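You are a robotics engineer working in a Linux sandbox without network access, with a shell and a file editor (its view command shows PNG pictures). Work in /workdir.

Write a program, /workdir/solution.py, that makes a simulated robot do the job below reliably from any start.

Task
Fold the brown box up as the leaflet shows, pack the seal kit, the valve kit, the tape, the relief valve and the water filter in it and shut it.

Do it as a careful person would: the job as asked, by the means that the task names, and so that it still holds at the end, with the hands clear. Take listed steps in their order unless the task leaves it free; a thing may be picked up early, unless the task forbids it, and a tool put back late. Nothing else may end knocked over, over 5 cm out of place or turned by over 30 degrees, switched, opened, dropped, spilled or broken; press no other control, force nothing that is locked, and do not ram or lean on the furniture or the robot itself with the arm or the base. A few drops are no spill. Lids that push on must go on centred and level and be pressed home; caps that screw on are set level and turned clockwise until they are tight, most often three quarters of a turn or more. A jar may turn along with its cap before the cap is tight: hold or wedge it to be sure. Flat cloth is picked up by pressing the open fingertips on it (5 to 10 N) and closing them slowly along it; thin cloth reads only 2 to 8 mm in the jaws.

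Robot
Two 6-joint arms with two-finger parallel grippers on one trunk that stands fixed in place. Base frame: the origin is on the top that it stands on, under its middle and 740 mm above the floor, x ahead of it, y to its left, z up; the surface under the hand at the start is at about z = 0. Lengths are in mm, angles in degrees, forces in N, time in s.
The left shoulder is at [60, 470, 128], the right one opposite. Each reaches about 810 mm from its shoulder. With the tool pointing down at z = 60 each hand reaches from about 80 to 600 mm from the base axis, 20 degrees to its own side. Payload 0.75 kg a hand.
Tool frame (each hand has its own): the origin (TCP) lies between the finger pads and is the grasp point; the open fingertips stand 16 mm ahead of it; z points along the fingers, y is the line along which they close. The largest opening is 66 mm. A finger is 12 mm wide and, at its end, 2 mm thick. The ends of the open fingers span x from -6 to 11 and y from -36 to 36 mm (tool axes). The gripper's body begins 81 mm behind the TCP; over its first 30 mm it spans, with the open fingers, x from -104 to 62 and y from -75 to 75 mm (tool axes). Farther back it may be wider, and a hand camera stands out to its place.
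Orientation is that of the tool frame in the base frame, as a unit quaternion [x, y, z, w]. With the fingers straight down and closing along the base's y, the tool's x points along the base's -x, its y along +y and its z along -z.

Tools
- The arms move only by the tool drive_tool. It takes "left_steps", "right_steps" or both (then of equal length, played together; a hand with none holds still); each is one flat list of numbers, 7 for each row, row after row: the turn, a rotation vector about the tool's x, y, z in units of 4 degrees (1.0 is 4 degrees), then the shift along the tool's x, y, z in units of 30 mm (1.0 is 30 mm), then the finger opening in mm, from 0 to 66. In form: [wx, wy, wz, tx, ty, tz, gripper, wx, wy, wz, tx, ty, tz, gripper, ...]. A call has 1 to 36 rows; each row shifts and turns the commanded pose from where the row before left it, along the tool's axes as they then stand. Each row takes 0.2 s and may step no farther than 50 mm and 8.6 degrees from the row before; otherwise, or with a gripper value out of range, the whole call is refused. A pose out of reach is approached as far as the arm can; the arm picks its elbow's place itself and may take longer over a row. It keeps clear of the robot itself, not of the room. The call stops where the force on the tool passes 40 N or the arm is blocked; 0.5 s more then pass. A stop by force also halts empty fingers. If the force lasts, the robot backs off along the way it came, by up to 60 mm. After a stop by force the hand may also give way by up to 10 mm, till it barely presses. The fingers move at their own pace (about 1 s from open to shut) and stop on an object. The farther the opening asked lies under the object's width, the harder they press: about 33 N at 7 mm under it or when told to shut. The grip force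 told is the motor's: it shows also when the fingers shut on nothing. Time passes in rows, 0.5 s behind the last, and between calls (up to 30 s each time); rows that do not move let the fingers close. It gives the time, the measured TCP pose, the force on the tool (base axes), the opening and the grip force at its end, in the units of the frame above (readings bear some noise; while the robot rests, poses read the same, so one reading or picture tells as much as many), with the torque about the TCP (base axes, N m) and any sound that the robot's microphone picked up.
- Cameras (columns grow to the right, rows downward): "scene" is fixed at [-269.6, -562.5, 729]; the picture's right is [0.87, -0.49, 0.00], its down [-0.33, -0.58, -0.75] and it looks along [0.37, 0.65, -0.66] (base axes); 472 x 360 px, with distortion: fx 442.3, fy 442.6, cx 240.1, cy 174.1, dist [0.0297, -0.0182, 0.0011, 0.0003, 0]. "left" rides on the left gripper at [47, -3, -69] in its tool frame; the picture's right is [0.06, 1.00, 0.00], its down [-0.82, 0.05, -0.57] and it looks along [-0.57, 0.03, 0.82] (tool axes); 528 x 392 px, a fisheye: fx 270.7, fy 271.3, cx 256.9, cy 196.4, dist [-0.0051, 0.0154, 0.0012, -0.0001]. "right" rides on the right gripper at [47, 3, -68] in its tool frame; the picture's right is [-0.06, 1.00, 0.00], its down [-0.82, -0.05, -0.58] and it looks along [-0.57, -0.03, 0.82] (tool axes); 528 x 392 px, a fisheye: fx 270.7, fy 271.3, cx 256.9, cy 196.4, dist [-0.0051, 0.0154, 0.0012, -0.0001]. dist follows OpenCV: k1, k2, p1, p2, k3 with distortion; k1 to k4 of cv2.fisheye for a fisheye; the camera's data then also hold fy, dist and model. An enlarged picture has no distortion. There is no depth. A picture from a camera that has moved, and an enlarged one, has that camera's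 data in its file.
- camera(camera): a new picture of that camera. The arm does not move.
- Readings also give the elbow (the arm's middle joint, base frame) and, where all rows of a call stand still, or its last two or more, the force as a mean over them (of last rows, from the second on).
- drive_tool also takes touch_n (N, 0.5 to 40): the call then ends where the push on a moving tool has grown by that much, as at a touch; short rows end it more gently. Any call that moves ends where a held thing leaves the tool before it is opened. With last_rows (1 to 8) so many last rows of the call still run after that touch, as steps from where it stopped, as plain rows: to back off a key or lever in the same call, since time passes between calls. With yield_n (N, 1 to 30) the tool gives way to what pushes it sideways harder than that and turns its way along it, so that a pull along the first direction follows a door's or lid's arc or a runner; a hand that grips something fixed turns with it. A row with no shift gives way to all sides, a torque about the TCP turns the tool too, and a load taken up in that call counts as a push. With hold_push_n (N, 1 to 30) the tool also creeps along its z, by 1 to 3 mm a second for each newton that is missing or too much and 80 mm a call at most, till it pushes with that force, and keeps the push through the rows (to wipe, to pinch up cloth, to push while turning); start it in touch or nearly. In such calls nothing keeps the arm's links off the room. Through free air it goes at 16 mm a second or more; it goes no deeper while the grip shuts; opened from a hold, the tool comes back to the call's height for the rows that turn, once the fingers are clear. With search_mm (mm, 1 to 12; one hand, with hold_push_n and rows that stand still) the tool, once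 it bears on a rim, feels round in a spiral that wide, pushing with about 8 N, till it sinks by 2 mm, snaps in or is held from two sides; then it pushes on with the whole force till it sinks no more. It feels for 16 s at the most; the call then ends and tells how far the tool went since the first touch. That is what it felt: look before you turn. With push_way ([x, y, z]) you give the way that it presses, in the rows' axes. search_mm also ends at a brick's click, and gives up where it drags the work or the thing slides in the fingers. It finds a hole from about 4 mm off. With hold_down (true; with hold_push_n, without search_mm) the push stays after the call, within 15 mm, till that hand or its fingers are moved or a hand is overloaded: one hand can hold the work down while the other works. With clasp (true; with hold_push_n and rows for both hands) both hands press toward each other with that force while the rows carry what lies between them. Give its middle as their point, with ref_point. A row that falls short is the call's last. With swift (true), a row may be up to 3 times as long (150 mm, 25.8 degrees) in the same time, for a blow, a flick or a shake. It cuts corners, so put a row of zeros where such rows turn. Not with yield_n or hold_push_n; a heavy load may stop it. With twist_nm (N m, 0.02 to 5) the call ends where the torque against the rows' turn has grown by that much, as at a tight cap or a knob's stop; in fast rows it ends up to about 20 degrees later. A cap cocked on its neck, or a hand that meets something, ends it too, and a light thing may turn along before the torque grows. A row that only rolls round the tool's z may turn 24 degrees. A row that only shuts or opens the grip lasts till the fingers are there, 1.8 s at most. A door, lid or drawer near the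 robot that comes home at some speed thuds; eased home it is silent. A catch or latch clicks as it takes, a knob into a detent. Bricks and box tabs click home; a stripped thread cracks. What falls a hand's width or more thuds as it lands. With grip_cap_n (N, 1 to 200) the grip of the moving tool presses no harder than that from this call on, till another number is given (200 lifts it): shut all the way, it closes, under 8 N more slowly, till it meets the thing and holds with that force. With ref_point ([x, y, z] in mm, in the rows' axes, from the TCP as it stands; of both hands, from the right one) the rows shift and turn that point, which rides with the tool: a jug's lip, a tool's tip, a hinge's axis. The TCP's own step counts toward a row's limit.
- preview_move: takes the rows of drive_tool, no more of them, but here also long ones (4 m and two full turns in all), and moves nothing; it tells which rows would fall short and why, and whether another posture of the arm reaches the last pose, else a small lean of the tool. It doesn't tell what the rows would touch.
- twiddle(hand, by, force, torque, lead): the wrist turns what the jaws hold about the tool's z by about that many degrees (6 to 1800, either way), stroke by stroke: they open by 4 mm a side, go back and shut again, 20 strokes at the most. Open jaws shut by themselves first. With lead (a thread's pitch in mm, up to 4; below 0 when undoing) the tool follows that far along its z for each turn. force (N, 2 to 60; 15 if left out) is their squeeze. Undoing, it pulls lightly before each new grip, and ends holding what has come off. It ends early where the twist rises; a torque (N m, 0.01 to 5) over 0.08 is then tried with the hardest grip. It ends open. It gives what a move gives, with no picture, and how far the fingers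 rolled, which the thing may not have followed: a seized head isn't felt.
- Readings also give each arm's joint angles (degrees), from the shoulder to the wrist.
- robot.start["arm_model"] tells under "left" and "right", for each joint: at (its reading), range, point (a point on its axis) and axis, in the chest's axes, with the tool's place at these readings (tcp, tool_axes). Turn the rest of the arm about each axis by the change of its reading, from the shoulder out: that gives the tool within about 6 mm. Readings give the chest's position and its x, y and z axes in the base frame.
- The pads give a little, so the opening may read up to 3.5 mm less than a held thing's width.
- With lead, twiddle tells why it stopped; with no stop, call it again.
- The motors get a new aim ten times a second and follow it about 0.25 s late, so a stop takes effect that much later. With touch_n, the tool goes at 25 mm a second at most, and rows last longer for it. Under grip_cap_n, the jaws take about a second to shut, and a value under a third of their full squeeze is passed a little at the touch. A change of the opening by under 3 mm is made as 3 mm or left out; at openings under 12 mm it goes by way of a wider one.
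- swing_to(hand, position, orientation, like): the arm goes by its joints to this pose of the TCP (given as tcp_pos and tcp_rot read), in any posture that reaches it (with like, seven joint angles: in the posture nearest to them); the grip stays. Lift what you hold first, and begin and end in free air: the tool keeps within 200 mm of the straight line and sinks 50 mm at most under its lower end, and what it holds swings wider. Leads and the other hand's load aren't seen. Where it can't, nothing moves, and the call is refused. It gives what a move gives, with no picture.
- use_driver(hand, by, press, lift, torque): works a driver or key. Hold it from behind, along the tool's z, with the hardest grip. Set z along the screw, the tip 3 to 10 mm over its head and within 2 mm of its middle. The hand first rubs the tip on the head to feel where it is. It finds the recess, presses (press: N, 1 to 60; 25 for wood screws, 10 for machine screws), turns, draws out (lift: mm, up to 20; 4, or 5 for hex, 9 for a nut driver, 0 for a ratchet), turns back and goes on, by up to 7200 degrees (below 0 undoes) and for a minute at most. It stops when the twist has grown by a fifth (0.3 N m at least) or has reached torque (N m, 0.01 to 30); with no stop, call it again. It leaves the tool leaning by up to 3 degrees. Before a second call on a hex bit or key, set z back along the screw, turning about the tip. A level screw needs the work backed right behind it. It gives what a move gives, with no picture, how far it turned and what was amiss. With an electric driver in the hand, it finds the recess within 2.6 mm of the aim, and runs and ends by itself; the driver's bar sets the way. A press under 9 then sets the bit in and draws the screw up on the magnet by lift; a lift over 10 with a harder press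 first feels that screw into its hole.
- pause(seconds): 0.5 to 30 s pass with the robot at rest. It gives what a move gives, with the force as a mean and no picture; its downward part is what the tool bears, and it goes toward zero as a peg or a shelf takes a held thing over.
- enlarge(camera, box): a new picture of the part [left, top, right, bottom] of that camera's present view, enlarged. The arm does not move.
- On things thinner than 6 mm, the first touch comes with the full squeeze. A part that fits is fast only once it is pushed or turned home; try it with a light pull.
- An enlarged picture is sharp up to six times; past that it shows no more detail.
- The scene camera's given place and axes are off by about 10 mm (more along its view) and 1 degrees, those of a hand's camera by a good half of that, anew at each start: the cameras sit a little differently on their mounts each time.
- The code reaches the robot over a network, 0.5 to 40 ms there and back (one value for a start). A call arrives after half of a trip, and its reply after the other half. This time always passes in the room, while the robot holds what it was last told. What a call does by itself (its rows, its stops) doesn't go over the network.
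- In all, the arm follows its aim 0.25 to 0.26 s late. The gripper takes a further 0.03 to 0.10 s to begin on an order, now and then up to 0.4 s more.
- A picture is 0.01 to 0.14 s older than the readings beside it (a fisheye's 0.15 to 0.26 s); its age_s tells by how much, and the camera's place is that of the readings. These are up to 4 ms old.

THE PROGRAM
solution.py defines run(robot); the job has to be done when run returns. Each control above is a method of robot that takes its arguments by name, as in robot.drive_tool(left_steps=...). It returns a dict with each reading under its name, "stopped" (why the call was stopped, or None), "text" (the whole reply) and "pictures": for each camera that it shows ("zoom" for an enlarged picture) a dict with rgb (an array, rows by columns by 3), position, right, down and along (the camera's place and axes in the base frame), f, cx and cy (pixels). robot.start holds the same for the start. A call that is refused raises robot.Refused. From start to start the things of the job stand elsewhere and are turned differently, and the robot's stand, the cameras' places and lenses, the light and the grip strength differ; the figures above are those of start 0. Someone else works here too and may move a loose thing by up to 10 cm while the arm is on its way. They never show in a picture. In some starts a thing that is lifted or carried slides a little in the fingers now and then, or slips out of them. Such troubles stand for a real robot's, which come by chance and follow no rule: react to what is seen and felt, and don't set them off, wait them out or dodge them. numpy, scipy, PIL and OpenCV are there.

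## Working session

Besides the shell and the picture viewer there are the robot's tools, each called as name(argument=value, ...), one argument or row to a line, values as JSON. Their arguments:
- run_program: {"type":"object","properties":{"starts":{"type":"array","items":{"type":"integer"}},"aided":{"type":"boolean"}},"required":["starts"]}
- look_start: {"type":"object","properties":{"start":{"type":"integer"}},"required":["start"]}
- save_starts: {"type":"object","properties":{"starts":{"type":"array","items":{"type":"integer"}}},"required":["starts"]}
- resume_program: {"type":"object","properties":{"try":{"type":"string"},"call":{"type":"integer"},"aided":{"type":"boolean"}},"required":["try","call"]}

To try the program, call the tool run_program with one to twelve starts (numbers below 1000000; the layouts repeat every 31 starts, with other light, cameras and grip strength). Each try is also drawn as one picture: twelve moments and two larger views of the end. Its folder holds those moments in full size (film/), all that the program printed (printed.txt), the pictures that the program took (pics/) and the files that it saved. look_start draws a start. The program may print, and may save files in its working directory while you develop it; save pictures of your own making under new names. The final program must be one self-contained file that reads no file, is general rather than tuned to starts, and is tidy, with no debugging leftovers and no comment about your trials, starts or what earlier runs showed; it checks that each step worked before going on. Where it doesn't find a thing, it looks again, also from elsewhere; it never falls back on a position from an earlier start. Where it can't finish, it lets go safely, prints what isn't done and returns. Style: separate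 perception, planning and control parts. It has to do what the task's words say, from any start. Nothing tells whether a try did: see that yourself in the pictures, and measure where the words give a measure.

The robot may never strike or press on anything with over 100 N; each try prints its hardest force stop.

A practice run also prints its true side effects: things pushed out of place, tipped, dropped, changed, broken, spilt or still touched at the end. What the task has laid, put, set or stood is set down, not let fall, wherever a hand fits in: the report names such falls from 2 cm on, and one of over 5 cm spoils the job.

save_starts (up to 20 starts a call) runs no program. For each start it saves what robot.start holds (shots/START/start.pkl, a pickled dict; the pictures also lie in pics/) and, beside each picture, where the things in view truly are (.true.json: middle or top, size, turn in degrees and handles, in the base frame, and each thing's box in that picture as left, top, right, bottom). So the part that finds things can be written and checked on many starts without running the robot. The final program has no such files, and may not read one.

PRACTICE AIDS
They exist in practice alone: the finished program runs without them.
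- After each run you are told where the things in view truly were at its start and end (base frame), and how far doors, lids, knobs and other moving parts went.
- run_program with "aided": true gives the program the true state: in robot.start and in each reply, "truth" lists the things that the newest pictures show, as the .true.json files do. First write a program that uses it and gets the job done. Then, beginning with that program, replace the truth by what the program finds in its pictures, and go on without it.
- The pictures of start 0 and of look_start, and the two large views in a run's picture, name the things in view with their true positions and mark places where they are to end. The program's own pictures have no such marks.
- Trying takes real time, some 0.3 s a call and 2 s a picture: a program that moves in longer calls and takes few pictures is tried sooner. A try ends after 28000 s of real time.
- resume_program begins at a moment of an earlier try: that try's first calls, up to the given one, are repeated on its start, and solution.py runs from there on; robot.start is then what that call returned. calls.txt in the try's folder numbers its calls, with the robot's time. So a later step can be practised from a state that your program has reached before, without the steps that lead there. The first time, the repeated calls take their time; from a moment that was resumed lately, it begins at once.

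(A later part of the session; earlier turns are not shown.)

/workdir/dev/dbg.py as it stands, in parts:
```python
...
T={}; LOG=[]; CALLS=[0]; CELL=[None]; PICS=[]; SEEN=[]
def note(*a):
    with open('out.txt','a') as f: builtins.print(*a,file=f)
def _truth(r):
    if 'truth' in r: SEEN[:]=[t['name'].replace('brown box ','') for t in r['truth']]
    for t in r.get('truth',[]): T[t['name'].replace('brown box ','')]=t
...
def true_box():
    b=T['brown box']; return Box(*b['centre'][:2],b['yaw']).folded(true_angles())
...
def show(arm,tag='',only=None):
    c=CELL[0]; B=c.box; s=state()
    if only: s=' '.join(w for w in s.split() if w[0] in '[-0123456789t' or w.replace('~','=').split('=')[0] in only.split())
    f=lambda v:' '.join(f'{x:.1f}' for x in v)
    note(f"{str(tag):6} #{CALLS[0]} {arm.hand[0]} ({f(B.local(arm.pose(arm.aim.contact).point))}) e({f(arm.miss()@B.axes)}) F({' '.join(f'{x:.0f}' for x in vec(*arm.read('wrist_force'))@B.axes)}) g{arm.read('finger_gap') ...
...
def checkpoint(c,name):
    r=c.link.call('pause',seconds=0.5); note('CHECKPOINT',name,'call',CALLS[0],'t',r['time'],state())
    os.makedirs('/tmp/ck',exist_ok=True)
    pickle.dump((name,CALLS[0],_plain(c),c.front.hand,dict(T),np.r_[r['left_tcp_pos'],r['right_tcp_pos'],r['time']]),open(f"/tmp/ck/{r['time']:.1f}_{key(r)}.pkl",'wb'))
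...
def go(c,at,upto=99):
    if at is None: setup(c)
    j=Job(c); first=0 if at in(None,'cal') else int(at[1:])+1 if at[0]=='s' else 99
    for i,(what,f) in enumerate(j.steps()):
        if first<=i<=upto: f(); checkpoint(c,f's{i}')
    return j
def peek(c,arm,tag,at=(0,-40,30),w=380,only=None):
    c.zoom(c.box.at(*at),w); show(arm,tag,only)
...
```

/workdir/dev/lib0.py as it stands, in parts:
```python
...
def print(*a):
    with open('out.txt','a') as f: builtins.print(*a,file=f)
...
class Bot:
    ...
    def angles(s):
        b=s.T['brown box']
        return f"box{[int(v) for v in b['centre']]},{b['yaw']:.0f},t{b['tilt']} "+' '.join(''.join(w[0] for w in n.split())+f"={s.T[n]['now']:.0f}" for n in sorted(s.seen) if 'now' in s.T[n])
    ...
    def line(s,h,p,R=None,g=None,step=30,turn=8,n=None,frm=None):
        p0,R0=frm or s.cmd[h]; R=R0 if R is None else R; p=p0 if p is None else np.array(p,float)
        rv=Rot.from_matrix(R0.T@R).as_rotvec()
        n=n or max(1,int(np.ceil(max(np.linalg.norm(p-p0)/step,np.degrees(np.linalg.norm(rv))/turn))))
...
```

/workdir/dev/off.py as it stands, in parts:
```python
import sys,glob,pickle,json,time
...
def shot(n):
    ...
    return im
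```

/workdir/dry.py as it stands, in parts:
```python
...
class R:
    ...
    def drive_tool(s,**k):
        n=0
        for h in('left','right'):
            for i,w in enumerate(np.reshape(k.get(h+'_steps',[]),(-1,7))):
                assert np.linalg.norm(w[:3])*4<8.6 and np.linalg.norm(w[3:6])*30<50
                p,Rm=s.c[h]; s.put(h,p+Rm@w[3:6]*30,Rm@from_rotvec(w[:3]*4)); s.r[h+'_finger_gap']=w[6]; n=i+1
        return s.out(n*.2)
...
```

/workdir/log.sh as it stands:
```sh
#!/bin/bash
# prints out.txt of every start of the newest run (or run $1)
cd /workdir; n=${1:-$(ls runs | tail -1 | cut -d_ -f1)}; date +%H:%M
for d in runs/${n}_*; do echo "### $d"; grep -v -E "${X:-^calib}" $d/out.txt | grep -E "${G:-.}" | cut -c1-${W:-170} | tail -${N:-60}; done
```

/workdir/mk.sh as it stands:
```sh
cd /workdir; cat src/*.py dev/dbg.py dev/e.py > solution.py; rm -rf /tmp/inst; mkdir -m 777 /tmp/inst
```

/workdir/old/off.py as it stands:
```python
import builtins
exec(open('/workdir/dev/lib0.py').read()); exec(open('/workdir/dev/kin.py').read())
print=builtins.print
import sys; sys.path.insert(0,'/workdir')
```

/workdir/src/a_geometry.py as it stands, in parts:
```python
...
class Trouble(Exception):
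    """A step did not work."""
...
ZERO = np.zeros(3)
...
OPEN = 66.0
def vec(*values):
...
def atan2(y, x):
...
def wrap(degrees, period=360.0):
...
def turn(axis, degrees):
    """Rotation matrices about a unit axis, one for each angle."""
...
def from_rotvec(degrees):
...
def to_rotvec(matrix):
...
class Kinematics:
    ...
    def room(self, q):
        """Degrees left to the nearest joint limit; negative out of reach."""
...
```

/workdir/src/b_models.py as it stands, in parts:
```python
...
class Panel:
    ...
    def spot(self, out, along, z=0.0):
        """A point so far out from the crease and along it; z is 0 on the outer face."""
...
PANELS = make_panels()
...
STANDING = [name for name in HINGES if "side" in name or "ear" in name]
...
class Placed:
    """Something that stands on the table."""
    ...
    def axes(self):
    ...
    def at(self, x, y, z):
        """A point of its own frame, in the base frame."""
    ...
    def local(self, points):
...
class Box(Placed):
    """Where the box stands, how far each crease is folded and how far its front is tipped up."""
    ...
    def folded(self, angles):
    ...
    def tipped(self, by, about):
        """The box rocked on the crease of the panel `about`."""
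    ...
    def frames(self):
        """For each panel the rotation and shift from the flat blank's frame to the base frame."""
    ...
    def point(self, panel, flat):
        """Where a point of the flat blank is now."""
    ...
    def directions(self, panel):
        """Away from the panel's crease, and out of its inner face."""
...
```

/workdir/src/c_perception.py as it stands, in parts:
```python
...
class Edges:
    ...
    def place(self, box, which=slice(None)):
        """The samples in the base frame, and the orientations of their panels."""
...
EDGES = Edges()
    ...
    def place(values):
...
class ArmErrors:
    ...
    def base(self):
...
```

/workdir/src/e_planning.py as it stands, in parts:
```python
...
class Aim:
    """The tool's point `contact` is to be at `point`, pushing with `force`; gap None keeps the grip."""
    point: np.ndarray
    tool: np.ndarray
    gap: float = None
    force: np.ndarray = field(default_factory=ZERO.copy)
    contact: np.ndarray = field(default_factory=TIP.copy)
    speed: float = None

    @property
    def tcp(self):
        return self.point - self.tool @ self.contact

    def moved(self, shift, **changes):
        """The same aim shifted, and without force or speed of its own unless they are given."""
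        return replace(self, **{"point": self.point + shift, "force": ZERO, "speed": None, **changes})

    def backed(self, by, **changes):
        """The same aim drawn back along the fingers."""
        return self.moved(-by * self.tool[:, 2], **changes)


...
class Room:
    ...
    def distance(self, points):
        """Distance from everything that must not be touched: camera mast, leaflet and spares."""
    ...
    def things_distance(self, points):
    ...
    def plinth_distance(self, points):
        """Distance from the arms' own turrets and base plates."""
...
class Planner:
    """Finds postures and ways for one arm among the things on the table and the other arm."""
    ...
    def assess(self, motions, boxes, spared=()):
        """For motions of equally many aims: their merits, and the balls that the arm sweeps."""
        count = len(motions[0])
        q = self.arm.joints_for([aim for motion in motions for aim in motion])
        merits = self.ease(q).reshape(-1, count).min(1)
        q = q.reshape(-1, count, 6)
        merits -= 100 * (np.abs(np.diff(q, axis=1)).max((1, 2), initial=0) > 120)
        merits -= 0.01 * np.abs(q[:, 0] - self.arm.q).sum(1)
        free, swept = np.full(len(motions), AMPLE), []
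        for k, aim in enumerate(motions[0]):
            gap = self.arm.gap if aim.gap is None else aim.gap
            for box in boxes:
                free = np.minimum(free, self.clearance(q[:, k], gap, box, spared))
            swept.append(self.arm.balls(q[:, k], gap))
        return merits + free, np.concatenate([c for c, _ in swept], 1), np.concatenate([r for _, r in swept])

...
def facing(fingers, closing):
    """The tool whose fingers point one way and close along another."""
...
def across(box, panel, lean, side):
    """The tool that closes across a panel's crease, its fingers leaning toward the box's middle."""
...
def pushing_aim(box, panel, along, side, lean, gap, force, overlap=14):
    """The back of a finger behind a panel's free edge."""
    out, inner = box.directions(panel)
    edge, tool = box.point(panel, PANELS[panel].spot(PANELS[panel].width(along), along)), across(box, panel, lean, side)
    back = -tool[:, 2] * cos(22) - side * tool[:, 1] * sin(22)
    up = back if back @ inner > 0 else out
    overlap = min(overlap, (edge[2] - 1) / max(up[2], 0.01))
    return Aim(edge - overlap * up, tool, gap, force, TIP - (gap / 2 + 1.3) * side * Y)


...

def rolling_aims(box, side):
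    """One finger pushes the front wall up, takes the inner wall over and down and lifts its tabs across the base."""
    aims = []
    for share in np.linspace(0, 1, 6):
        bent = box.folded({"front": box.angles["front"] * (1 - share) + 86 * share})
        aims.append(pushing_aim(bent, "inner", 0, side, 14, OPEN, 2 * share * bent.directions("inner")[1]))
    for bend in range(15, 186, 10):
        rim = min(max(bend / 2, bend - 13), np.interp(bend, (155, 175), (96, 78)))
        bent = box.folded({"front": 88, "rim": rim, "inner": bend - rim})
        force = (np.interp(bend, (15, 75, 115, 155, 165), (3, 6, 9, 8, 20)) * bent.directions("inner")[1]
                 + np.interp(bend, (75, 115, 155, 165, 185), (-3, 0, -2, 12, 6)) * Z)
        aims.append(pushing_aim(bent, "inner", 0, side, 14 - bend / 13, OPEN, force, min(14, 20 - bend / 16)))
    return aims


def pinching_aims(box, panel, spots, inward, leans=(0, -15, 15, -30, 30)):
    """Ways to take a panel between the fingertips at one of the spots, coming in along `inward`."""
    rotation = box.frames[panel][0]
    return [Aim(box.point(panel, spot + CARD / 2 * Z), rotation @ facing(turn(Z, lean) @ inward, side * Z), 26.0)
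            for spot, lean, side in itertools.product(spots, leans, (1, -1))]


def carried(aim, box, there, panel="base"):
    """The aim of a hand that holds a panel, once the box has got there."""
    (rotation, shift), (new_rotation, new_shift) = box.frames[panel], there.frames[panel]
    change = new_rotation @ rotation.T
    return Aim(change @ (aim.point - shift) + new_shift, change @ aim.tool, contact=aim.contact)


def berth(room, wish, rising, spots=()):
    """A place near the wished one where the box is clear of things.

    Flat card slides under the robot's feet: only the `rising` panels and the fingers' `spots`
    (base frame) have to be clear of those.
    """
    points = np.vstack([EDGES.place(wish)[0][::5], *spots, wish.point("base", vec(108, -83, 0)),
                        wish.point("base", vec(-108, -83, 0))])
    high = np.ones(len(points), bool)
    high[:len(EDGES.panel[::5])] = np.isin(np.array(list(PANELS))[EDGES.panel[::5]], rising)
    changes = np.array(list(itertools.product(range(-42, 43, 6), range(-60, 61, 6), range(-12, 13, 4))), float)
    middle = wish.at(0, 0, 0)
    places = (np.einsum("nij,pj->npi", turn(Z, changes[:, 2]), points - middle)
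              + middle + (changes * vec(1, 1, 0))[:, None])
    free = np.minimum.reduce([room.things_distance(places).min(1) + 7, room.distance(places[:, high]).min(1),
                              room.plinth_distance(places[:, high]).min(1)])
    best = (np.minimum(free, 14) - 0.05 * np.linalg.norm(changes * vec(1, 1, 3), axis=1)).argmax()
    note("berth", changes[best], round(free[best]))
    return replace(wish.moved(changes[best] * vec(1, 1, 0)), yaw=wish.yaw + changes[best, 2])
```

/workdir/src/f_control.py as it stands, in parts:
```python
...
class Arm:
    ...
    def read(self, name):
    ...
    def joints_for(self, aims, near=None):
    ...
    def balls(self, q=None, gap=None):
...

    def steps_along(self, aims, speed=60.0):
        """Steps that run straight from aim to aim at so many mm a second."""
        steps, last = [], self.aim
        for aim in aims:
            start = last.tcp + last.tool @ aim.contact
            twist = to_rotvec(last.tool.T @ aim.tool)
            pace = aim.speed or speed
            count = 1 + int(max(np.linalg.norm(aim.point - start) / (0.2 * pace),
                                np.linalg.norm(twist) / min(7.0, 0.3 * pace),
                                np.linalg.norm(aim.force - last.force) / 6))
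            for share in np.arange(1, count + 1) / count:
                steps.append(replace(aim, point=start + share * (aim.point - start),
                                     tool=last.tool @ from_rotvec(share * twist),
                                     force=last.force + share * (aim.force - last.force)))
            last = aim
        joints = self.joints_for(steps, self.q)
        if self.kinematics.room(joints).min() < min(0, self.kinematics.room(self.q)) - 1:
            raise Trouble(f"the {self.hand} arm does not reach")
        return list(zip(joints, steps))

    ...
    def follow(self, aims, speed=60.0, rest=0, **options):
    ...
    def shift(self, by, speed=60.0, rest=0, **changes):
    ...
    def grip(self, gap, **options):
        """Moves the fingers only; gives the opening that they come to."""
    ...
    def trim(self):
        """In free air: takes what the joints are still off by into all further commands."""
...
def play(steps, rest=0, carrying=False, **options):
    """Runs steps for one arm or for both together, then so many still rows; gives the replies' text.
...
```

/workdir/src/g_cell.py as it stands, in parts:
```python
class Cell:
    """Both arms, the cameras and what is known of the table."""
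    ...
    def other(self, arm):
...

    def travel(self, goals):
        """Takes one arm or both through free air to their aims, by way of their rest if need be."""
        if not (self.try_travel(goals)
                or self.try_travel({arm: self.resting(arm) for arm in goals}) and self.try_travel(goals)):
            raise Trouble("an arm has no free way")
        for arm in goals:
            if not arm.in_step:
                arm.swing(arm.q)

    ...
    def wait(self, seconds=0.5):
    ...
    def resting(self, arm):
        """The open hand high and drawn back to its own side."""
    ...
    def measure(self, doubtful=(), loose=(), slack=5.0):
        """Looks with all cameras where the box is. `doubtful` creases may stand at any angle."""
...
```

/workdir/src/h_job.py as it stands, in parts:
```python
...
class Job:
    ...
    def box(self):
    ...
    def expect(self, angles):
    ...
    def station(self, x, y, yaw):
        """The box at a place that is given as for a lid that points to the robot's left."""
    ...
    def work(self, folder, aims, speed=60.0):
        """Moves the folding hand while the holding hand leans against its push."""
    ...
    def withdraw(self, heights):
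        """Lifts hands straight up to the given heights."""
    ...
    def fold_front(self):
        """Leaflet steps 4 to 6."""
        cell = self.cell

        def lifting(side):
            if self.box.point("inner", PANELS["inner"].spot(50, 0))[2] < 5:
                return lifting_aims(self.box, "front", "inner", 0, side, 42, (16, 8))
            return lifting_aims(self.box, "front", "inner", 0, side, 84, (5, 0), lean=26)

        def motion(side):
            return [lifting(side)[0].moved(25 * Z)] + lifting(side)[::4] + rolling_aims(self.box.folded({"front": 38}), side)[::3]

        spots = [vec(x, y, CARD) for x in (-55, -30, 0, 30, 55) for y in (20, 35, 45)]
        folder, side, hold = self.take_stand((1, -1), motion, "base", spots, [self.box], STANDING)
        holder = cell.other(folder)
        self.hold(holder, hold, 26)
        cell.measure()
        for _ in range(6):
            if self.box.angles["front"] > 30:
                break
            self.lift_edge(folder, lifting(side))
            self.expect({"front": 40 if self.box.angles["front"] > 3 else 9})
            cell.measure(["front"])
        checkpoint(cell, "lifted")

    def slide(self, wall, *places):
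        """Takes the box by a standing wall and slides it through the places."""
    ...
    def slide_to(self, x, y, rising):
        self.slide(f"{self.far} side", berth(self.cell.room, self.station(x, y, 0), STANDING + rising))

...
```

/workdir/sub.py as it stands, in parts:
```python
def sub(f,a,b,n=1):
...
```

resume_program(
  try="041_start17",
  call=249,
  aided=true,
)

```text
start 17: the program ran to its end; ended at 441 s after 16 calls; force stops 0; side effects: kit box is still touched; kit box inner is still touched; kit box back is still touched; picture: runs/043_start17/film.png
truly, at the start (base frame, mm): brown box middle [73.0, 154.0, 2.0], turned 4.0 degrees; seal kit middle [59.0, -198.0, 22.0], turned -3.0 degrees; brown box inside top [73.0, 156.0, 3.0], turned 4.0 degrees; valve kit middle [58.0, -298.0, 22.0], turned 2.0 degrees; tape middle [159.0, -199.0, 21.0], turned -91.0 degrees; relief valve middle [163.0, -299.0, 23.0], turned -91.0 degrees; water filter middle [248.0, -250.0, 23.0], turned -1.0 degrees; spares board middle [143.0, -249.0, 6.0], turned -91.0 degrees; brown box right lid wing middle [181.0, 376.0, 2.0], turned to 0.0 degrees (shut 90.0, open 0.0); box leaflet middle [385.0, 135.0, 133.0], turned -95.0 degrees; brown box right back ear middle [198.0, 270.0, 2.0], turned to 0.0 degrees (shut 90.0, open 0.0); orange t-shirt middle [617.0, -284.0, 46.0], its own corners (two of the hem, then the upper outer ends) [[518.0, -241.0, 2.0], [550.0, -259.0, 1.0], [520.0, -323.0, 30.0], [520.0, -309.0, 4.0]], the middle of its top edge [675.0, -305.0, 79.0], 12% lying open; brown box lid middle [59.0, 365.0, 2.0], turned to 0.0 degrees (shut 90.0, open 0.0); brown box right side middle [206.0, 163.0, 2.0], turned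 to 0.0 degrees (shut 90.0, open 0.0)
truly, at the end (base frame, mm): brown box middle [169.0, 170.0, 2.0], turned 4.0 degrees; seal kit middle [59.0, -198.0, 22.0], turned -3.0 degrees; brown box inside top [169.0, 172.0, 3.0], turned 4.0 degrees; valve kit middle [58.0, -298.0, 22.0], turned 2.0 degrees; tape middle [159.0, -199.0, 21.0], turned -91.0 degrees; water filter middle [248.0, -250.0, 23.0], turned -1.0 degrees; brown box front wall middle [175.0, 88.0, 28.0], turned to 88.2 degrees (shut 90.0, open 0.0); brown box wall top middle [175.0, 91.0, 54.0], turned to 92.0 degrees (shut 90.0, open 0.0); brown box inner wall middle [173.0, 111.0, 34.0], turned to 50.4 degrees (shut 90.0, open 0.0); brown box right back ear middle [239.0, 257.0, 28.0], turned to 83.9 degrees (shut 90.0, open 0.0); brown box back wall middle [160.0, 278.0, 2.0], turned to 0.1 degrees (shut 90.0, open 0.0); brown box right front ear middle [252.0, 98.0, 28.0], turned to 89.5 degrees (shut 90.0, open 0.0); brown box right side middle [275.0, 179.0, 28.0], turned to 90.1 degrees (shut 90.0, open 0.0); brown box left back ear middle [86.0, 244.0, 28.0], turned to 85.8 degrees (shut 90.0, open 0.0); brown box left side middle [63.0, 162.0, 28.0], turned to 90.0 degrees (shut 90.0, open 0.0); brown box lid middle [152.0, 381.0, 2.0], turned to -0.0 degrees (shut 90.0, open 0.0)
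truly, parts that move: brown box right lid wing turns from 90 (shut) to 0 (open) degrees: 0 at the start, 0 to 0 on the way, 0 at the end; brown box right back ear turns from 90 (shut) to 0 (open) degrees: 0 at the start, 0 to 83.9 on the way, 83.9 at the end; brown box lid turns from 90 (shut) to 0 (open) degrees: 0 at the start, 0 to 0 on the way, -0 at the end; brown box right side turns from 90 (shut) to 0 (open) degrees: 0 at the start, 0 to 90.1 on the way, 90.1 at the end; brown box inner wall turns from 90 (shut) to 0 (open) degrees: 1.4 at the start, 1.4 to 63.3 on the way, 50.4 at the end; brown box wall top turns from 90 (shut) to 0 (open) degrees: 7.5 at the start, 7.5 to 97.6 on the way, 92 at the end; brown box back wall turns from 90 (shut) to 0 (open) degrees: 0.2 at the start, 0 to 0.2 on the way, 0.1 at the end; brown box front wall turns from 90 (shut) to 0 (open) degrees: 40.8 at the start, 40.8 to 90 on the way, 88.2 at the end
```

```bash
cd /workdir && N=15 ./log.sh
```

```text
13:10
### runs/043_start17
RESUMED lifted /tmp/ck/419.6_201_233_21_167_43_76.pkl [419.6 200.8 232.9  20.6 167.2  43.   75.7]
95     #253 r (1.0 -34.3 59.4) e(1.0 5.5 4.0) F(-1 -11 2) g66 [166 182 0] front=90 rim=75 inner=13 rs=88 rfe=93
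105    #254 r (1.1 -35.3 49.6) e(1.1 4.4 2.0) F(-2 -13 3) g66 [166 182 0] front=89 rim=89 inner=12 rs=89 rfe=91
115    #255 r (1.0 -35.6 45.7) e(1.0 5.4 5.1) F(-0 0 5) g66 [166 182 0] front=90 rim=95 inner=11 rs=90 rfe=91
125    #256 r (0.9 -39.2 36.1) e(0.9 4.1 1.8) F(1 9 6) g66 [166 182 0] front=89 rim=98 inner=23 rs=90 rfe=90
135    #257 r (1.0 -43.0 30.8) e(1.0 3.8 2.4) F(1 8 7) g66 [166 182 0] front=89 rim=98 inner=32 rs=90 rfe=90
145    #258 r (0.5 -47.4 27.2) e(0.5 4.0 4.0) F(1 16 2) g66 [166 182 0] front=89 rim=98 inner=41 rs=90 rfe=90
155    #259 r (0.6 -53.2 22.5) e(0.6 3.5 3.8) F(3 17 1) g66 [166 182 0] front=89 rim=97 inner=52 rs=90 rfe=90
165    #260 r (0.9 -60.7 21.3) e(0.9 2.3 4.9) F(1 20 -4) g66 [166 181 0] front=89 rim=97 inner=63 rs=90 rfe=90
175    #261 r (3.6 -65.3 23.8) e(3.6 4.8 8.8) F(1 23 -2) g66 [167 178 2] front=89 rim=97 inner=63 rs=90 rfe=90
185    #262 r (7.4 -73.1 26.3) e(7.4 4.3 12.4) F(3 25 -1) g66 [169 171 4] front=89 rim=97 inner=63 rs=90 rfe=90
off    #264 r (1.9 -59.9 22.7) e(1.9 9.5 8.8) F(-1 -8 1) g66 [169 170 4] front=88 rim=93 inner=51 rs=90 rbe=84 rfe=90 ls=90 lbe=86 lfe=90
CHECKPOINT front call 265 t 440.7 [169 170 4] front=88 rim=92 inner=50 rs=90 rbe=84 rfe=90 ls=90 lbe=86 lfe=90
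real 49 cpu 1 [169 170 4] front=88 rim=92 inner=50 rs=90 rbe=84 rfe=90 ls=90 lbe=86 lfe=90
```

```bash
cd /workdir && python3 - <<'E'
f='src/e_planning.py'
s=open(f).read()
i=s.index('def rolling_aims'); j=s.index('def pinching_aims')
s=s[:i]+'''def rolling_aims(box, side):
    """One finger pushes the front wall up and takes the inner wall over and down; the other closes in behind."""
    aims = []
    for share in np.linspace(0, 1, 6):
        bent = box.folded({"front": box.angles["front"] * (1 - share) + 86 * share})
        aims.append(pushing_aim(bent, "inner", 0, side, 14, OPEN, 2 * share * bent.directions("inner")[1]))
    for bend in range(15, 156, 10):
        rim = min(max(bend / 2, bend - 13), 96)
        bent = box.folded({"front": 88, "rim": rim, "inner": bend - rim})
        gap = min(OPEN, box.local(bent.point("inner", PANELS["inner"].spot(42, 0)))[1] + 92 + (155 - bend) / 3)
        force = (np.interp(bend, (15, 75, 115, 155), (3, 6, 9, 7)) * bent.directions("inner")[1]
                 + np.interp(bend, (75, 115, 155), (-3, 0, -4)) * Z)
        aims.append(pushing_aim(bent, "inner", 0, side, 14 - bend / 13, gap, force, min(14, 20 - bend / 13)))
    return aims


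def latching_aim(box, side, lean):
    """The fingers squeeze the double wall. As they lean further, they lift its tabs across the base."""
    return Aim(box.at(0, -75, 14), across(box, "front", lean, side), 0.0)


'''+s[j:]
open(f,'w').write(s)
E
cat > dev/e.py <<'E'
def exp(c,at):
    j=go(c,at)
    if at!='lifted': j.fold_front()
    F=c.front; side=int(np.sign(F.aim.tool[:,1]@c.box.axes@-Y)); o='front rim inner rs rfe'
    r=rolling_aims(c.box,side); out=c.box.axes@-Y
    c.travel({F:r[0].moved(14*out+5*Z)}); F.trim(); F.follow([r[0].moved(7*out)])
    j.work(F,r[:6]); j.work(F,r[6:],30); show(F,155,o)
    for l in (1,9,1,9,1,9,3):
        F.follow([latching_aim(c.box,side,l)],8,rest=2); show(F,l,o)
    F.grip(40); peek(c,F,'off')
    checkpoint(c,'front')
E
./mk.sh
```

```text
(no output)
```

resume_program(
  try="041_start17",
  call=249,
  aided=true,
)

```text
start 17: the program ran to its end; ended at 445 s after 14 calls; force stops 0; side effects: kit box is still touched; picture: runs/044_start17/film.png
truly, at the start (base frame, mm): brown box middle [73.0, 154.0, 2.0], turned 4.0 degrees; seal kit middle [59.0, -198.0, 22.0], turned -3.0 degrees; brown box inside top [73.0, 156.0, 3.0], turned 4.0 degrees; valve kit middle [58.0, -298.0, 22.0], turned 2.0 degrees; tape middle [159.0, -199.0, 21.0], turned -91.0 degrees; relief valve middle [163.0, -299.0, 23.0], turned -91.0 degrees; water filter middle [248.0, -250.0, 23.0], turned -1.0 degrees; spares board middle [143.0, -249.0, 6.0], turned -91.0 degrees; brown box right lid wing middle [181.0, 376.0, 2.0], turned to 0.0 degrees (shut 90.0, open 0.0); box leaflet middle [385.0, 135.0, 133.0], turned -95.0 degrees; brown box right back ear middle [198.0, 270.0, 2.0], turned to 0.0 degrees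 (shut 90.0, open 0.0); orange t-shirt middle [617.0, -284.0, 46.0], its own corners (two of the hem, then the upper outer ends) [[518.0, -241.0, 2.0], [550.0, -259.0, 1.0], [520.0, -323.0, 30.0], [520.0, -309.0, 4.0]], the middle of its top edge [675.0, -305.0, 79.0], 12% lying open; brown box lid middle [59.0, 365.0, 2.0], turned to 0.0 degrees (shut 90.0, open 0.0); brown box right side middle [206.0, 163.0, 2.0], turned to 0.0 degrees (shut 90.0, open 0.0)
truly, at the end (base frame, mm): brown box middle [167.0, 185.0, 2.0], turned -1.0 degrees; seal kit middle [59.0, -198.0, 22.0], turned -3.0 degrees; brown box inside top [167.0, 187.0, 3.0], turned -1.0 degrees; valve kit middle [58.0, -298.0, 22.0], turned 2.0 degrees; tape middle [159.0, -199.0, 21.0], turned -91.0 degrees; water filter middle [248.0, -250.0, 23.0], turned -1.0 degrees; brown box inner wall middle [166.0, 110.0, 30.0], turned to 99.0 degrees (shut 90.0, open 0.0); brown box front wall middle [166.0, 103.0, 28.0], turned to 89.6 degrees (shut 90.0, open 0.0); brown box wall top middle [166.0, 106.0, 55.0], turned to 80.1 degrees (shut 90.0, open 0.0); brown box right back ear middle [245.0, 265.0, 28.0], turned to 83.9 degrees (shut 90.0, open 0.0); brown box back wall middle [168.0, 293.0, 2.0], turned to 0.1 degrees (shut 90.0, open 0.0); brown box right front ear middle [243.0, 106.0, 28.0], turned to 89.6 degrees (shut 90.0, open 0.0); brown box left front ear middle [88.0, 107.0, 28.0], turned to 89.6 degrees (shut 90.0, open 0.0); brown box right side middle [273.0, 184.0, 28.0], turned to 90.0 degrees (shut 90.0, open 0.0); brown box left back ear middle [90.0, 266.0, 28.0], turned to 85.8 degrees (shut 90.0, open 0.0); brown box left side middle [60.0, 186.0, 28.0], turned to 89.9 degrees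 (shut 90.0, open 0.0)
truly, parts that move: brown box right lid wing turns from 90 (shut) to 0 (open) degrees: 0 at the start, 0 to 0 on the way, 0 at the end; brown box right back ear turns from 90 (shut) to 0 (open) degrees: 0 at the start, 0 to 83.9 on the way, 83.9 at the end; brown box lid turns from 90 (shut) to 0 (open) degrees: 0 at the start, 0 to 0 on the way, 0 at the end; brown box right side turns from 90 (shut) to 0 (open) degrees: 0 at the start, 0 to 90.1 on the way, 90 at the end; brown box inner wall turns from 90 (shut) to 0 (open) degrees: 1.4 at the start, 1.4 to 108 on the way, 99 at the end; brown box wall top turns from 90 (shut) to 0 (open) degrees: 7.5 at the start, 7.5 to 97.2 on the way, 80.1 at the end; brown box back wall turns from 90 (shut) to 0 (open) degrees: 0.2 at the start, 0.1 to 0.2 on the way, 0.1 at the end; brown box front wall turns from 90 (shut) to 0 (open) degrees: 40.8 at the start, 40.8 to 90.3 on the way, 89.6 at the end
```

```bash
cd /workdir && N=15 ./log.sh
```

```text
13:13
### runs/044_start17
RESUMED lifted /tmp/ck/419.6_201_233_21_167_43_76.pkl [419.6 200.8 232.9  20.6 167.2  43.   75.7]
155    #253 r (1.5 -51.5 20.0) e(1.5 4.3 3.3) F(-3 -10 3) g36 [166 182 0] front=89 rim=97 inner=53 rs=90 rfe=90
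1      #254 r (1.4 -70.9 16.0) e(1.4 4.1 2.0) F(-1 -12 1) g22 [166 182 0] front=89 rim=95 inner=65 rs=90 rfe=90
9      #255 r (1.1 -74.3 16.9) e(1.1 0.7 2.9) F(0 8 3) g13 [166 183 0] front=90 rim=71 inner=104 rs=90 rfe=90
1      #256 r (1.1 -75.4 15.9) e(1.1 -0.4 1.9) F(-4 -28 3) g8 [166 184 -1] front=90 rim=72 inner=108 rs=90 rfe=90
9      #257 r (1.0 -74.1 16.3) e(1.0 0.9 2.3) F(0 5 1) g11 [166 184 -1] front=90 rim=71 inner=108 rs=90 rfe=90
  ! ['heard: click, click']
1      #258 r (1.2 -74.7 15.7) e(1.2 0.3 1.7) F(-4 -29 2) g8 [167 185 -1] front=90 rim=80 inner=100 rs=90 rfe=90
9      #259 r (1.1 -73.7 15.7) e(1.1 1.3 1.7) F(2 12 4) g11 [167 185 -1] front=90 rim=79 inner=100 rs=90 rfe=90
3      #260 r (1.2 -74.8 15.0) e(1.2 0.2 1.0) F(-4 -27 2) g9 [167 185 -1] front=90 rim=80 inner=100 rs=90 rfe=90
off    #262 r (0.3 -68.0 16.5) e(0.3 7.0 2.5) F(-2 -14 0) g40 [167 185 -1] front=90 rim=80 inner=99 rs=90 rbe=84 rfe=90 ls=90 lbe=86 lfe=90
CHECKPOINT front call 263 t 445.0 [167 185 -1] front=90 rim=80 inner=99 rs=90 rbe=84 rfe=90 ls=90 lbe=86 lfe=90
real 54 cpu 1 [167 185 -1] front=90 rim=80 inner=99 rs=90 rbe=84 rfe=90 ls=90 lbe=86 lfe=90
```

```bash
cd /workdir
cat > /tmp/w.py <<'E'
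import sys,os
sys.argv=['x']
exec(open('/workdir/dry.py').read())
done={**{n:90 for n in STANDING},'front':90,'rim':90,'inner':90}
b0=Box(0,0,0).folded(done); P=EDGES.place(b0)[0][::3]; names=np.array(list(PANELS))[EDGES.panel[::3]]
ch=np.array(list(itertools.product(range(150,260,5),range(-20,200,5),range(-30,31,3))),float)
for n in range(31):
    st,tr=shot(n); st['truth']=list(tr.values()); T.clear(); _truth(st); c=Cell(R(st)); c.room.box=true_box(); 
    for nn,a in(('box leaflet','leaflet'),('spares board','board')):
        if nn in T: setattr(c.room,a,Placed(*T[nn]['centre'][:2],T[nn]['yaw']))
    r=c.room
    if abs(wrap(r.box.yaw))>90 or not r.leaflet or not r.board: continue
    pl=np.einsum('nij,pj->npi',turn(Z,ch[:,2]),P)+(ch*vec(1,1,0))[:,None]
    free=np.minimum(r.distance(pl).min(1),r.plinth_distance(pl).min(1)); k=free.argmax()
    print(n,f'L({r.leaflet.x:.0f} {r.leaflet.y:.0f} {r.leaflet.yaw:.0f}) B({r.board.y:.0f} {r.board.yaw:.0f})',ch[k].astype(int),round(free[k]),end=' | ' if n%2==0 else '\n')
E
python3 /tmp/w.py; python3 mont.py view/a.png 2 1.2 shots/17/pics/000_scene.png shots/18/pics/000_scene.png 2>/dev/null || ls shots/17 shots/17/pics
```

```text
0 L(395 89 -90) B(-185 -94) [165  30   6] 8 | 1 L(430 74 -84) B(-229 -81) [185  15  12] 28
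3 L(390 80 -92) B(-216 -102) [165  25   6] 9
4 L(450 85 -98) B(-193 -85) [205  25   3] 18 | 5 L(433 94 -82) B(-237 -84) [190  15  15] 32
6 L(458 77 -86) B(-239 -91) [210  15  12] 36 | 7 L(435 44 -89) B(-257 -100) [190   0   9] 32
8 L(422 87 -90) B(-189 -83) [175  25   6] 14 | 9 L(419 118 -97) B(-196 -85) [175  20   3] 16
10 L(425 112 -108) B(-232 -98) [175 -15   0] 18 | 13 L(431 46 -94) B(-185 -92) [175  20  -3] 14
14 L(390 50 -89) B(-205 -92) [165  30   9] 11 | 15 L(432 68 -94) B(-206 -78) [190  25   9] 20
17 L(385 135 -95) B(-249 -91) [170 -20   9] 9
18 L(395 109 -97) B(-248 -96) [160  30   6] 6 | 19 L(399 113 -86) B(-192 -92) [165  30   9] 11
20 L(409 104 -94) B(-217 -93) [170  25   9] 15 | 22 L(391 100 -89) B(-224 -79) [165  30  12] 12 | 23 L(404 60 -101) B(-208 -93) [165  25   3] 9
24 L(411 123 -98) B(-229 -97) [170 -10   3] 13 | 25 L(377 38 -95) B(-221 -91) [155  35   9] 2
26 L(450 70 -81) B(-206 -86) [180  20   6] 20 | 28 L(430 118 -75) B(-241 -80) [195  20  21] 28 | 29 L(439 106 -98) B(-216 -97) [185  10   0] 24
30 L(408 80 -94) B(-197 -82) [170  25   9] 16 | 
```

View /workdir/runs/044_start17/film.png

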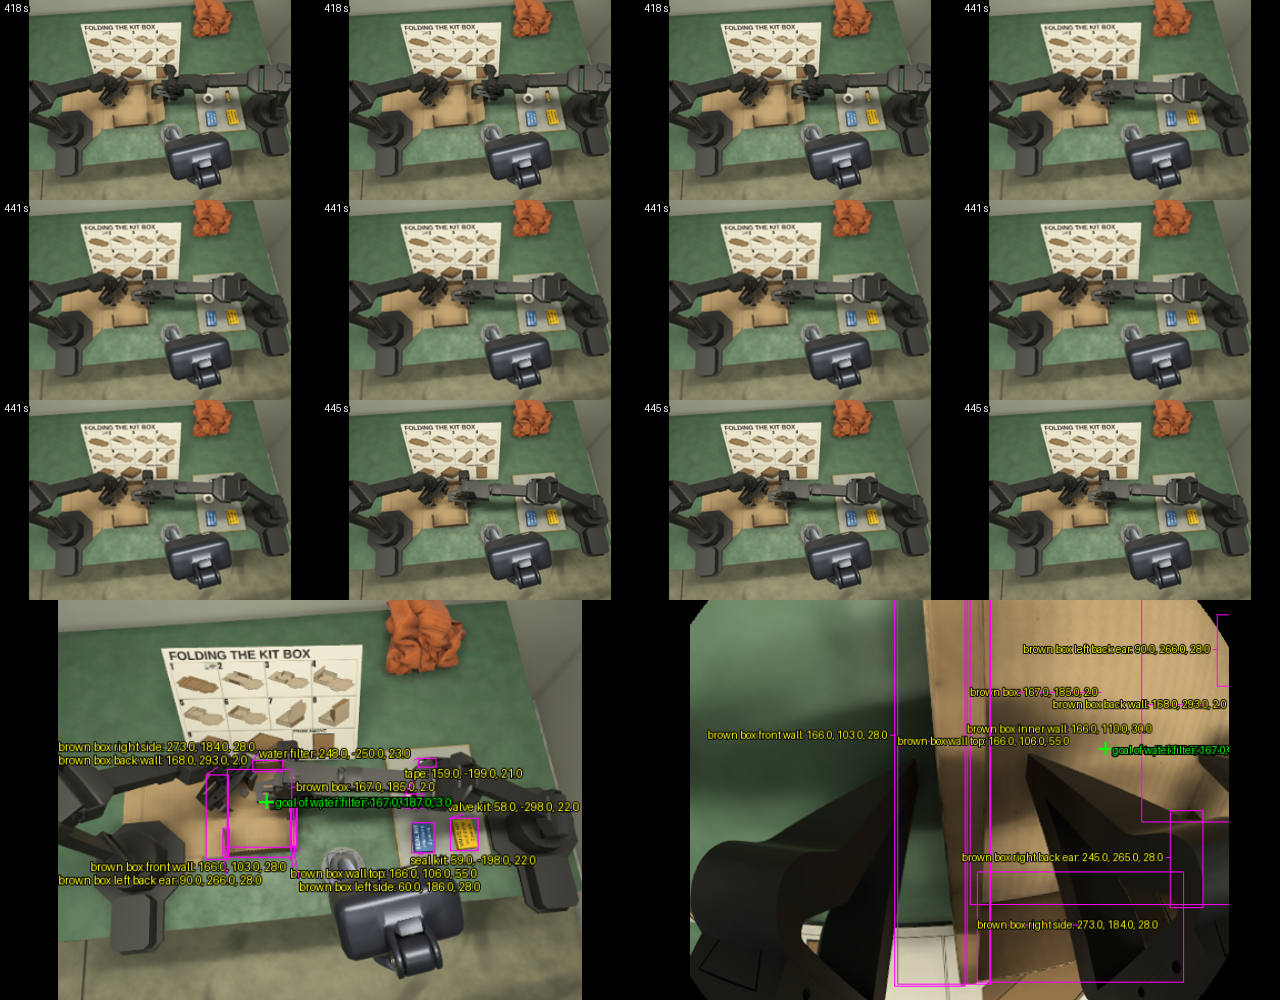

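```bash
cd /workdir
python3 - <<'E'
from sub import sub
f='src/f_control.py'
s=open(f).read()
i=s.index('    def steps_along'); j=s.index('        joints = self.joints_for(steps, self.q)')
s=s[:i]+'''    def step_counts(self, aims, speed):
        """How many rows it takes from aim to aim at so many mm a second."""
        counts = []
        for last, aim in zip([self.aim] + aims, aims):
            pace = aim.speed or speed
            counts.append(1 + int(max(np.linalg.norm(aim.point - last.tcp - last.tool @ aim.contact) / (0.2 * pace),
                                      np.linalg.norm(to_rotvec(last.tool.T @ aim.tool)) / min(7.0, 0.3 * pace),
                                      np.linalg.norm(aim.force - last.force) / 6)))
        return counts

    def steps_along(self, aims, speed=60.0, counts=None):
        """Steps that run straight from aim to aim."""
        steps = []
        for last, aim, count in zip([self.aim] + aims, aims, counts or self.step_counts(aims, speed)):
            start, twist = last.tcp + last.tool @ aim.contact, to_rotvec(last.tool.T @ aim.tool)
            for share in np.arange(1, count + 1) / count:
                steps.append(replace(aim, point=start + share * (aim.point - start),
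                                     tool=last.tool @ from_rotvec(share * twist),
                                     force=last.force + share * (aim.force - last.force)))
'''+s[j:]
s+='''

def together(ways, speed=60.0):
    """Takes both hands through equally many aims, so that they reach each pair at the same time."""
    counts = np.max([arm.step_counts(aims, speed) for arm, aims in ways.items()], 0).tolist()
    return play({arm: arm.steps_along(aims, counts=counts) for arm, aims in ways.items()})
'''
open(f,'w').write(s)

f='src/e_planning.py'
sub(f,'''gap None keeps the grip."""''','''gap None keeps the grip.

    `box` is how the box stands by then, where the hand changes that.
    """''')
sub(f,"    speed: float = None\n","    speed: float = None\n    box: Box = None\n")
sub(f,"            for box in boxes:\n                free","            for box in [aim.box] if aim.box else boxes:\n                free")
sub(f,"TIP - (gap / 2 + 1.3) * side * Y)","TIP - (gap / 2 + 1.3) * side * Y, box=box)")
sub(f,"change @ aim.tool, contact=aim.contact)","change @ aim.tool, contact=aim.contact, box=there)")
s=open(f).read()
i=s.index('def berth')
s=s[:i]+'''def creasing_aims(box, wing, side):
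    """The fingers come down beside a raised wing, sweep it inward astride the lid and squeeze it nearly flat."""
    tool = box.frames["lid"][0] @ facing(-Y, side * Z)
    aims = [Aim(box.point("lid", vec(PANELS[wing].outward[0] * x, 250, z)), tool, gap, speed=speed)
            for x, z, gap, speed in ((147, 5, 44, 60), (110, 5, 44, 60), (102, 13, 30, 20), (92, 9, 22, 20), (82, 5, 13, 20))]
    return [aims[0].backed(32)] + aims


def raising_aims(boxes, panel, along, side, lean, squeeze, overlap):
    """Shut fingers behind the free edge of the lid or of its flap follow it through the boxes."""
    aims = []
    for box in boxes:
        out, inner = box.directions(panel)
        slope = atan2(out[2], out @ box.axes @ Y)
        force = 1.5 * inner - np.interp(slope, (30, 70), (squeeze, 0)) * out
        aims.append(pushing_aim(box, panel, along, side, np.interp(slope, (20, 120), (lean, 20)), 0.0, force, overlap))
    return aims


def sliding_room(room, box, places, rising):
    """Free space round the box for each row of x, y and yaw.

    Flat card slides under the robot's feet: only the `rising` panels have to be clear of those.
    """
    points = box.local(EDGES.place(box)[0][::4])
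    high = np.isin(np.array(list(PANELS))[EDGES.panel[::4]], rising)
    points = np.einsum("nij,pj->npi", turn(Z, places[:, 2]), points) + (places * vec(1, 1, 0))[:, None]
    return np.minimum.reduce([room.things_distance(points).min(1) + 4, room.distance(points[:, high]).min(1),
                              room.plinth_distance(points[:, high]).min(1), np.full(len(places), 14)])


def berth(room, wish, rising):
    """A place near the wished one where the box is clear of things."""
    place = vec(wish.x, wish.y, wish.yaw)
    best = place
    for step in (vec(10, 10, 3), vec(2, 2, 0.6)):
        places = best + step * np.array(list(itertools.product(range(-5, 6), repeat=3)))
        free = sliding_room(room, wish, places, rising)
        best = places[(free - 0.05 * np.linalg.norm((places - place) * vec(1, 1, 3), axis=1)).argmax()]
    note("berth", best, round(sliding_room(room, wish, best[None], rising)[0]))
    return replace(wish, x=best[0], y=best[1], yaw=best[2])


def sliding_way(room, goal, rising):
    """The places to slide the box through on the freest way to the goal."""
    start, end = (vec(box.x, box.y, box.yaw) for box in (room.box, goal))
    middles = start + (end - start) * np.array(list(itertools.product((0.5, 0, 1, 1.5), (0.5, 0.1, 0.9), (0.5, 0, 1, 1.5))))
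    free = [sliding_room(room, goal, np.r_[np.linspace(start, middle, 8), np.linspace(middle, end, 8)], rising).min()
            for middle in middles]
    middle = middles[np.argmax(np.round(free))]
    note("way", middle, round(max(free)))
    return [replace(goal, x=middle[0], y=middle[1], yaw=middle[2]), goal]
'''
open(f,'w').write(s)

f='src/g_cell.py'
sub(f,'''    def travel(self, goals):''','''    def choose(self, arm, styles, motion, spared=()):
        """The style of a motion that suits an arm best while the other one stays where it is."""
        merits = [Planner(arm, self.room, self.other(arm).balls()).assess([motion(style)], [self.box], spared)[0][0]
                  for style in styles]
        note("merit", round(max(merits), 1), styles[np.argmax(merits)])
        if max(merits) < -3:
            raise Trouble(f"the {arm.hand} hand has no room to work")
        return styles[np.argmax(merits)]

    def travel(self, goals):''')

f='src/h_job.py'
sub(f,'''        checkpoint(cell, "lifted")
''','''        self.roll_front(folder, side)
        self.withdraw({holder: 70, folder: 70})

    def roll_front(self, folder, side):
        cell, aims, outward = self.cell, rolling_aims(self.box, side), self.box.axes @ -Y
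        cell.travel({folder: aims[0].moved(14 * outward + 5 * Z)})
        folder.trim()
        folder.follow([aims[0].moved(7 * outward)])
        self.work(folder, aims[:6])
        self.work(folder, aims[6:], 30)
        self.expect({"front": 90, "rim": 82, "inner": 98})
        clicks = 0
        for lean in (2, 10) * 5:
            clicks += folder.follow([latching_aim(self.box, side, lean)], 8, rest=2).count("click")
            if clicks >= 2:
                folder.grip(26)
                return
        raise Trouble("the tabs have not clicked home")

    def take_front(self):
        """The front hand pinches the double wall."""
        cell, arm = self.cell, self.cell.front

        def grip(side):
            return Aim(self.box.at(0, -78, 28), across(self.box, "front", 2, side), 30.0)

        aim = grip(cell.choose(arm, (1, -1), lambda side: [grip(side).backed(40), grip(side)]))
        cell.travel({arm: aim.backed(40)})
        arm.trim()
        arm.follow([aim])
        if not 5 < arm.grip(0) < 13:
            raise Trouble("the front wall is not between the fingers")
        return aim

    def raise_back(self):
        """Leaflet step 7. The front hand draws the lid clear, rocks it off the table and keeps hold of the box."""
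        cell, holder, folder = self.cell, self.cell.front, self.cell.back
        cell.travel({folder: cell.resting(folder)})
        cell.measure()
        box, grip = self.box, self.take_front()
        way = sliding_way(cell.room, berth(cell.room, self.station(175, 30, 5), list(PANELS)), STANDING + ["front"])
        holder.follow([carried(grip, box, there).moved(Z) for there in (box, *way)], 50)
        cell.room.box = way[-1]
        grip = holder.aim.moved(-Z)
        cell.measure(slack=8)
        box = self.box
        stages = [box.tipped(-rock, "front").folded({"back": min(bend, 90), "lid": max(bend - 90, 0)})
                  for rock, bend in zip((15, 15, 14, 12, 9, 6, 3, 0, 0, 0), np.linspace(0, 110, 10))]

        def raising(style):
            return raising_aims(stages, "flap", *style, 7, 25)

        holder.follow([carried(grip, box, box.tipped(-20, "front"))], 15)
        cell.room.box = stages[0]
        show(holder, "rocked")
        aims = raising(cell.choose(folder, list(itertools.product((0, -50, 50), (1, -1), (10, 0))), raising))
        outward = box.axes @ Y
        cell.travel({folder: aims[0].moved(22 * outward)})
        folder.trim()
        self.work(folder, aims[:1], 30)
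        show(folder, "behind")
        together({folder: aims, holder: [
            replace(carried(grip, box, there.tipped(there.tip / 3, "front")), force=-aim.force * vec(1, 1, 0))
            for there, aim in zip(stages, aims)]}, 70)
        cell.wait(5)
        show(folder, "up")
        self.expect({"back": 53, "lid": 3})
        cell.room.box = box.folded(self.box.angles)
        back = [box.folded({"back": bend}) for bend in (90, 75, 60, 47)]
        self.work(folder, [aim.moved(ZERO, tool=folder.aim.tool) for aim in
                           (carried(folder.aim, stages[-1], there, "flap") for there in back)], 90)
        folder.shift(15 * outward + 60 * Z)
        cell.measure(["back"], ["lid"])

    def turn_panel(self, folder, name, grip, stages, seconds, resting):
        """Pinches a panel, takes it through the stages, holds it there and lets it go where it rests."""
        box = self.box
        folder.follow([grip])
        if not 0.5 < folder.grip(0) < 6:
            raise Trouble(f"the {name} is not between the fingers")
        show(folder, "grip")
        self.work(folder, [carried(grip, box, there, name) for there in stages])
        self.cell.wait(seconds)
        show(folder, "held")
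        folder.follow([carried(grip, box, there, name) for there in passing(stages[-1], resting, 8)])
        folder.grip(30)
        self.expect(resting)
        folder.follow([folder.aim.backed(32)])
        show(folder, "off")

    def fold_wing(self, name):
        """Leaflet step 8, first half."""
        cell, folder, box = self.cell, self.cell.back, self.box
        stages = passing(box, {name: 128}, 18)
        grips = [replace(grip, gap=50.0) for grip in
                 pinching_aims(box, name, [vec(PANELS[name].outward[0] * 135, 252, 0)], -Y, (0,))]
        index = cell.choose(folder, (0, 1), lambda index: [grips[index].backed(40)] + [
            carried(grips[index], box, there, name) for there in stages[::3]] + creasing_aims(box, name, 1 - 2 * index))
        cell.travel({folder: grips[index].backed(40)})
        folder.trim()
        self.turn_panel(folder, name, grips[index], stages, 0.5, {name: 66})
        aims = creasing_aims(box, name, 1 - 2 * index)
        folder.follow(aims[:3])
        show(folder, "swept")
        folder.follow(aims[3:])
        cell.wait(6)
        show(folder, "flat")
        folder.follow(aims[-2::-1])
        self.expect({name: 93})
        cell.measure([name], ["back", "lid"])

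    def fold_flap(self):
        """Leaflet step 8, second half. The lid is laid back meanwhile, which spares the wrist."""
        cell, folder, box = self.cell, self.cell.back, self.box

        def plan(style):
            along, side, back = style
            grip = pinching_aims(box, "flap", [vec(along, 316, 0)], -Y, (0,))[side]
            return replace(grip, gap=50.0), passing(box, {"flap": 112, "back": back}, 16)

        def motion(style):
            grip, stages = plan(style)
            return [grip.backed(40)] + [carried(grip, box, there, "flap") for there in stages[::3]]

        grip, stages = plan(cell.choose(folder, list(itertools.product((0, -40, 40), (0, 1), (40, 30, 20))), motion))
        cell.travel({folder: grip.backed(40)})
        folder.trim()
        self.turn_panel(folder, "flap", grip, stages, 6, {"flap": 66, "back": box.angles["back"]})
        cell.measure(["back", "flap"], ["lid"])
''')
sub(f,'''self.slide(f"{self.far} side", berth(self.cell.room, self.station(x, y, 0), STANDING + rising))''','''self.slide(f"{self.far} side", berth(self.cell.room, self.station(x, y, 0), STANDING + rising))''')
sub('src/e_planning.py','def creasing_aims','''def passing(box, angles, count):
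    """So many stages of the box on its way to these angles, from how it stands on."""
    return [box.folded({name: box.angles[name] + share * (angle - box.angles[name]) for name, angle in angles.items()})
            for share in np.linspace(0, 1, count)]


def creasing_aims''')
E
cat > dev/e.py <<'E'
def exp(c,at):
    j=go(c,at); F,K=c.front,c.back
    if 'DRY' in globals():
        j.expect({"front": 90, "rim": 82, "inner": 98}); c.travel({K:c.resting(K)}); at='front'
    elif at=='front':
        j.expect({"front": 90, "rim": 82, "inner": 98}); j.withdraw({F:70,K:70})
    if at=='front': j.raise_back(); at='back'; checkpoint(c,at)
    if at=='back':
        j.fold_wing('left wing'); j.fold_wing('right wing'); at='wings'; checkpoint(c,at)
    if at=='wings': j.fold_flap(); at='flap'; checkpoint(c,at)
E
python3 - <<'E'
from sub import sub
sub('dry.py',"s.r[h+'_finger_gap']=w[6]","s.r[h+'_finger_gap']=max(w[6],5.5)")
E
./mk.sh; L=600 python3 dry.py 17 25 2
```

```text
== 17 CHECKPOINT cal 8
pair 16.5 16.4 16.3
CHECKPOINT s0 36
berth [138.  206.   -3.6] 14
slide 17.2
CHECKPOINT s1 48
pair 16.4 16.3 16.2
CHECKPOINT s2 77
pair 15.0 14.3 17.5
CHECKPOINT s3 100
pair 16.2 15.8 17.9
CHECKPOINT s4 125
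pair 16.9 16.6 17.9
CHECKPOINT s5 150
pair 16.4 16.2 16.2
CHECKPOINT s6 175
berth [158.  205.    1.2] 14
slide 16.8
CHECKPOINT s7 189
merit -85.0 -1
EXC choose:1273 < take_front:1609 < raise_back:1622 < exp:1873 < run:1817 Trouble: the right hand has no room to work
real 9 cpu 11 [73 154 4] 

== 25 CHECKPOINT cal 7
pair 16.5 16.4 16.3
CHECKPOINT s0 36
berth [140.  204.   -4.2] 14
slide 17.2
CHECKPOINT s1 46
pair 16.4 16.3 16.2
CHECKPOINT s2 74
pair 15.0 14.3 17.5
CHECKPOINT s3 97
pair 16.2 15.8 17.9
CHECKPOINT s4 122
pair 16.9 16.6 17.9
CHECKPOINT s5 147
pair 16.4 16.2 16.3
CHECKPOINT s6 173
berth [164.  205.   -1.2] 14
slide 16.8
CHECKPOINT s7 187
merit -85.0 -1
EXC choose:1273 < take_front:1609 < raise_back:1622 < exp:1873 < run:1817 Trouble: the right hand has no room to work
real 8 cpu 19 [70 169 18] 

== 2 CHECKPOINT cal 7
pair 16.4 16.2 16.5
CHECKPOINT s0 39
berth [ 168. -210. -180.] 14
slide 17.2
CHECKPOINT s1 52
pair 16.2 16.1 16.0
CHECKPOINT s2 81
pair 16.7 16.9 17.3
CHECKPOINT s3 104
pair 16.5 16.1 17.9
CHECKPOINT s4 129
pair 16.9 16.6 17.9
CHECKPOINT s5 153
pair 16.5 16.2 17.7
CHECKPOINT s6 178
berth [ 170. -165. -180.] 14
slide 16.8
CHECKPOINT s7 190
merit 14.5 1
berth [ 177.   -26.  -186.2] 14
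way [ 173.5  -95.5 -183.1] 14
merit 16.8 (-50, -1, 0)
EXC travel:1280 < raise_back:1640 < exp:1873 < run:1817 Trouble: an arm has no free way
real 10 cpu 29 [186 -96 -165] 
```

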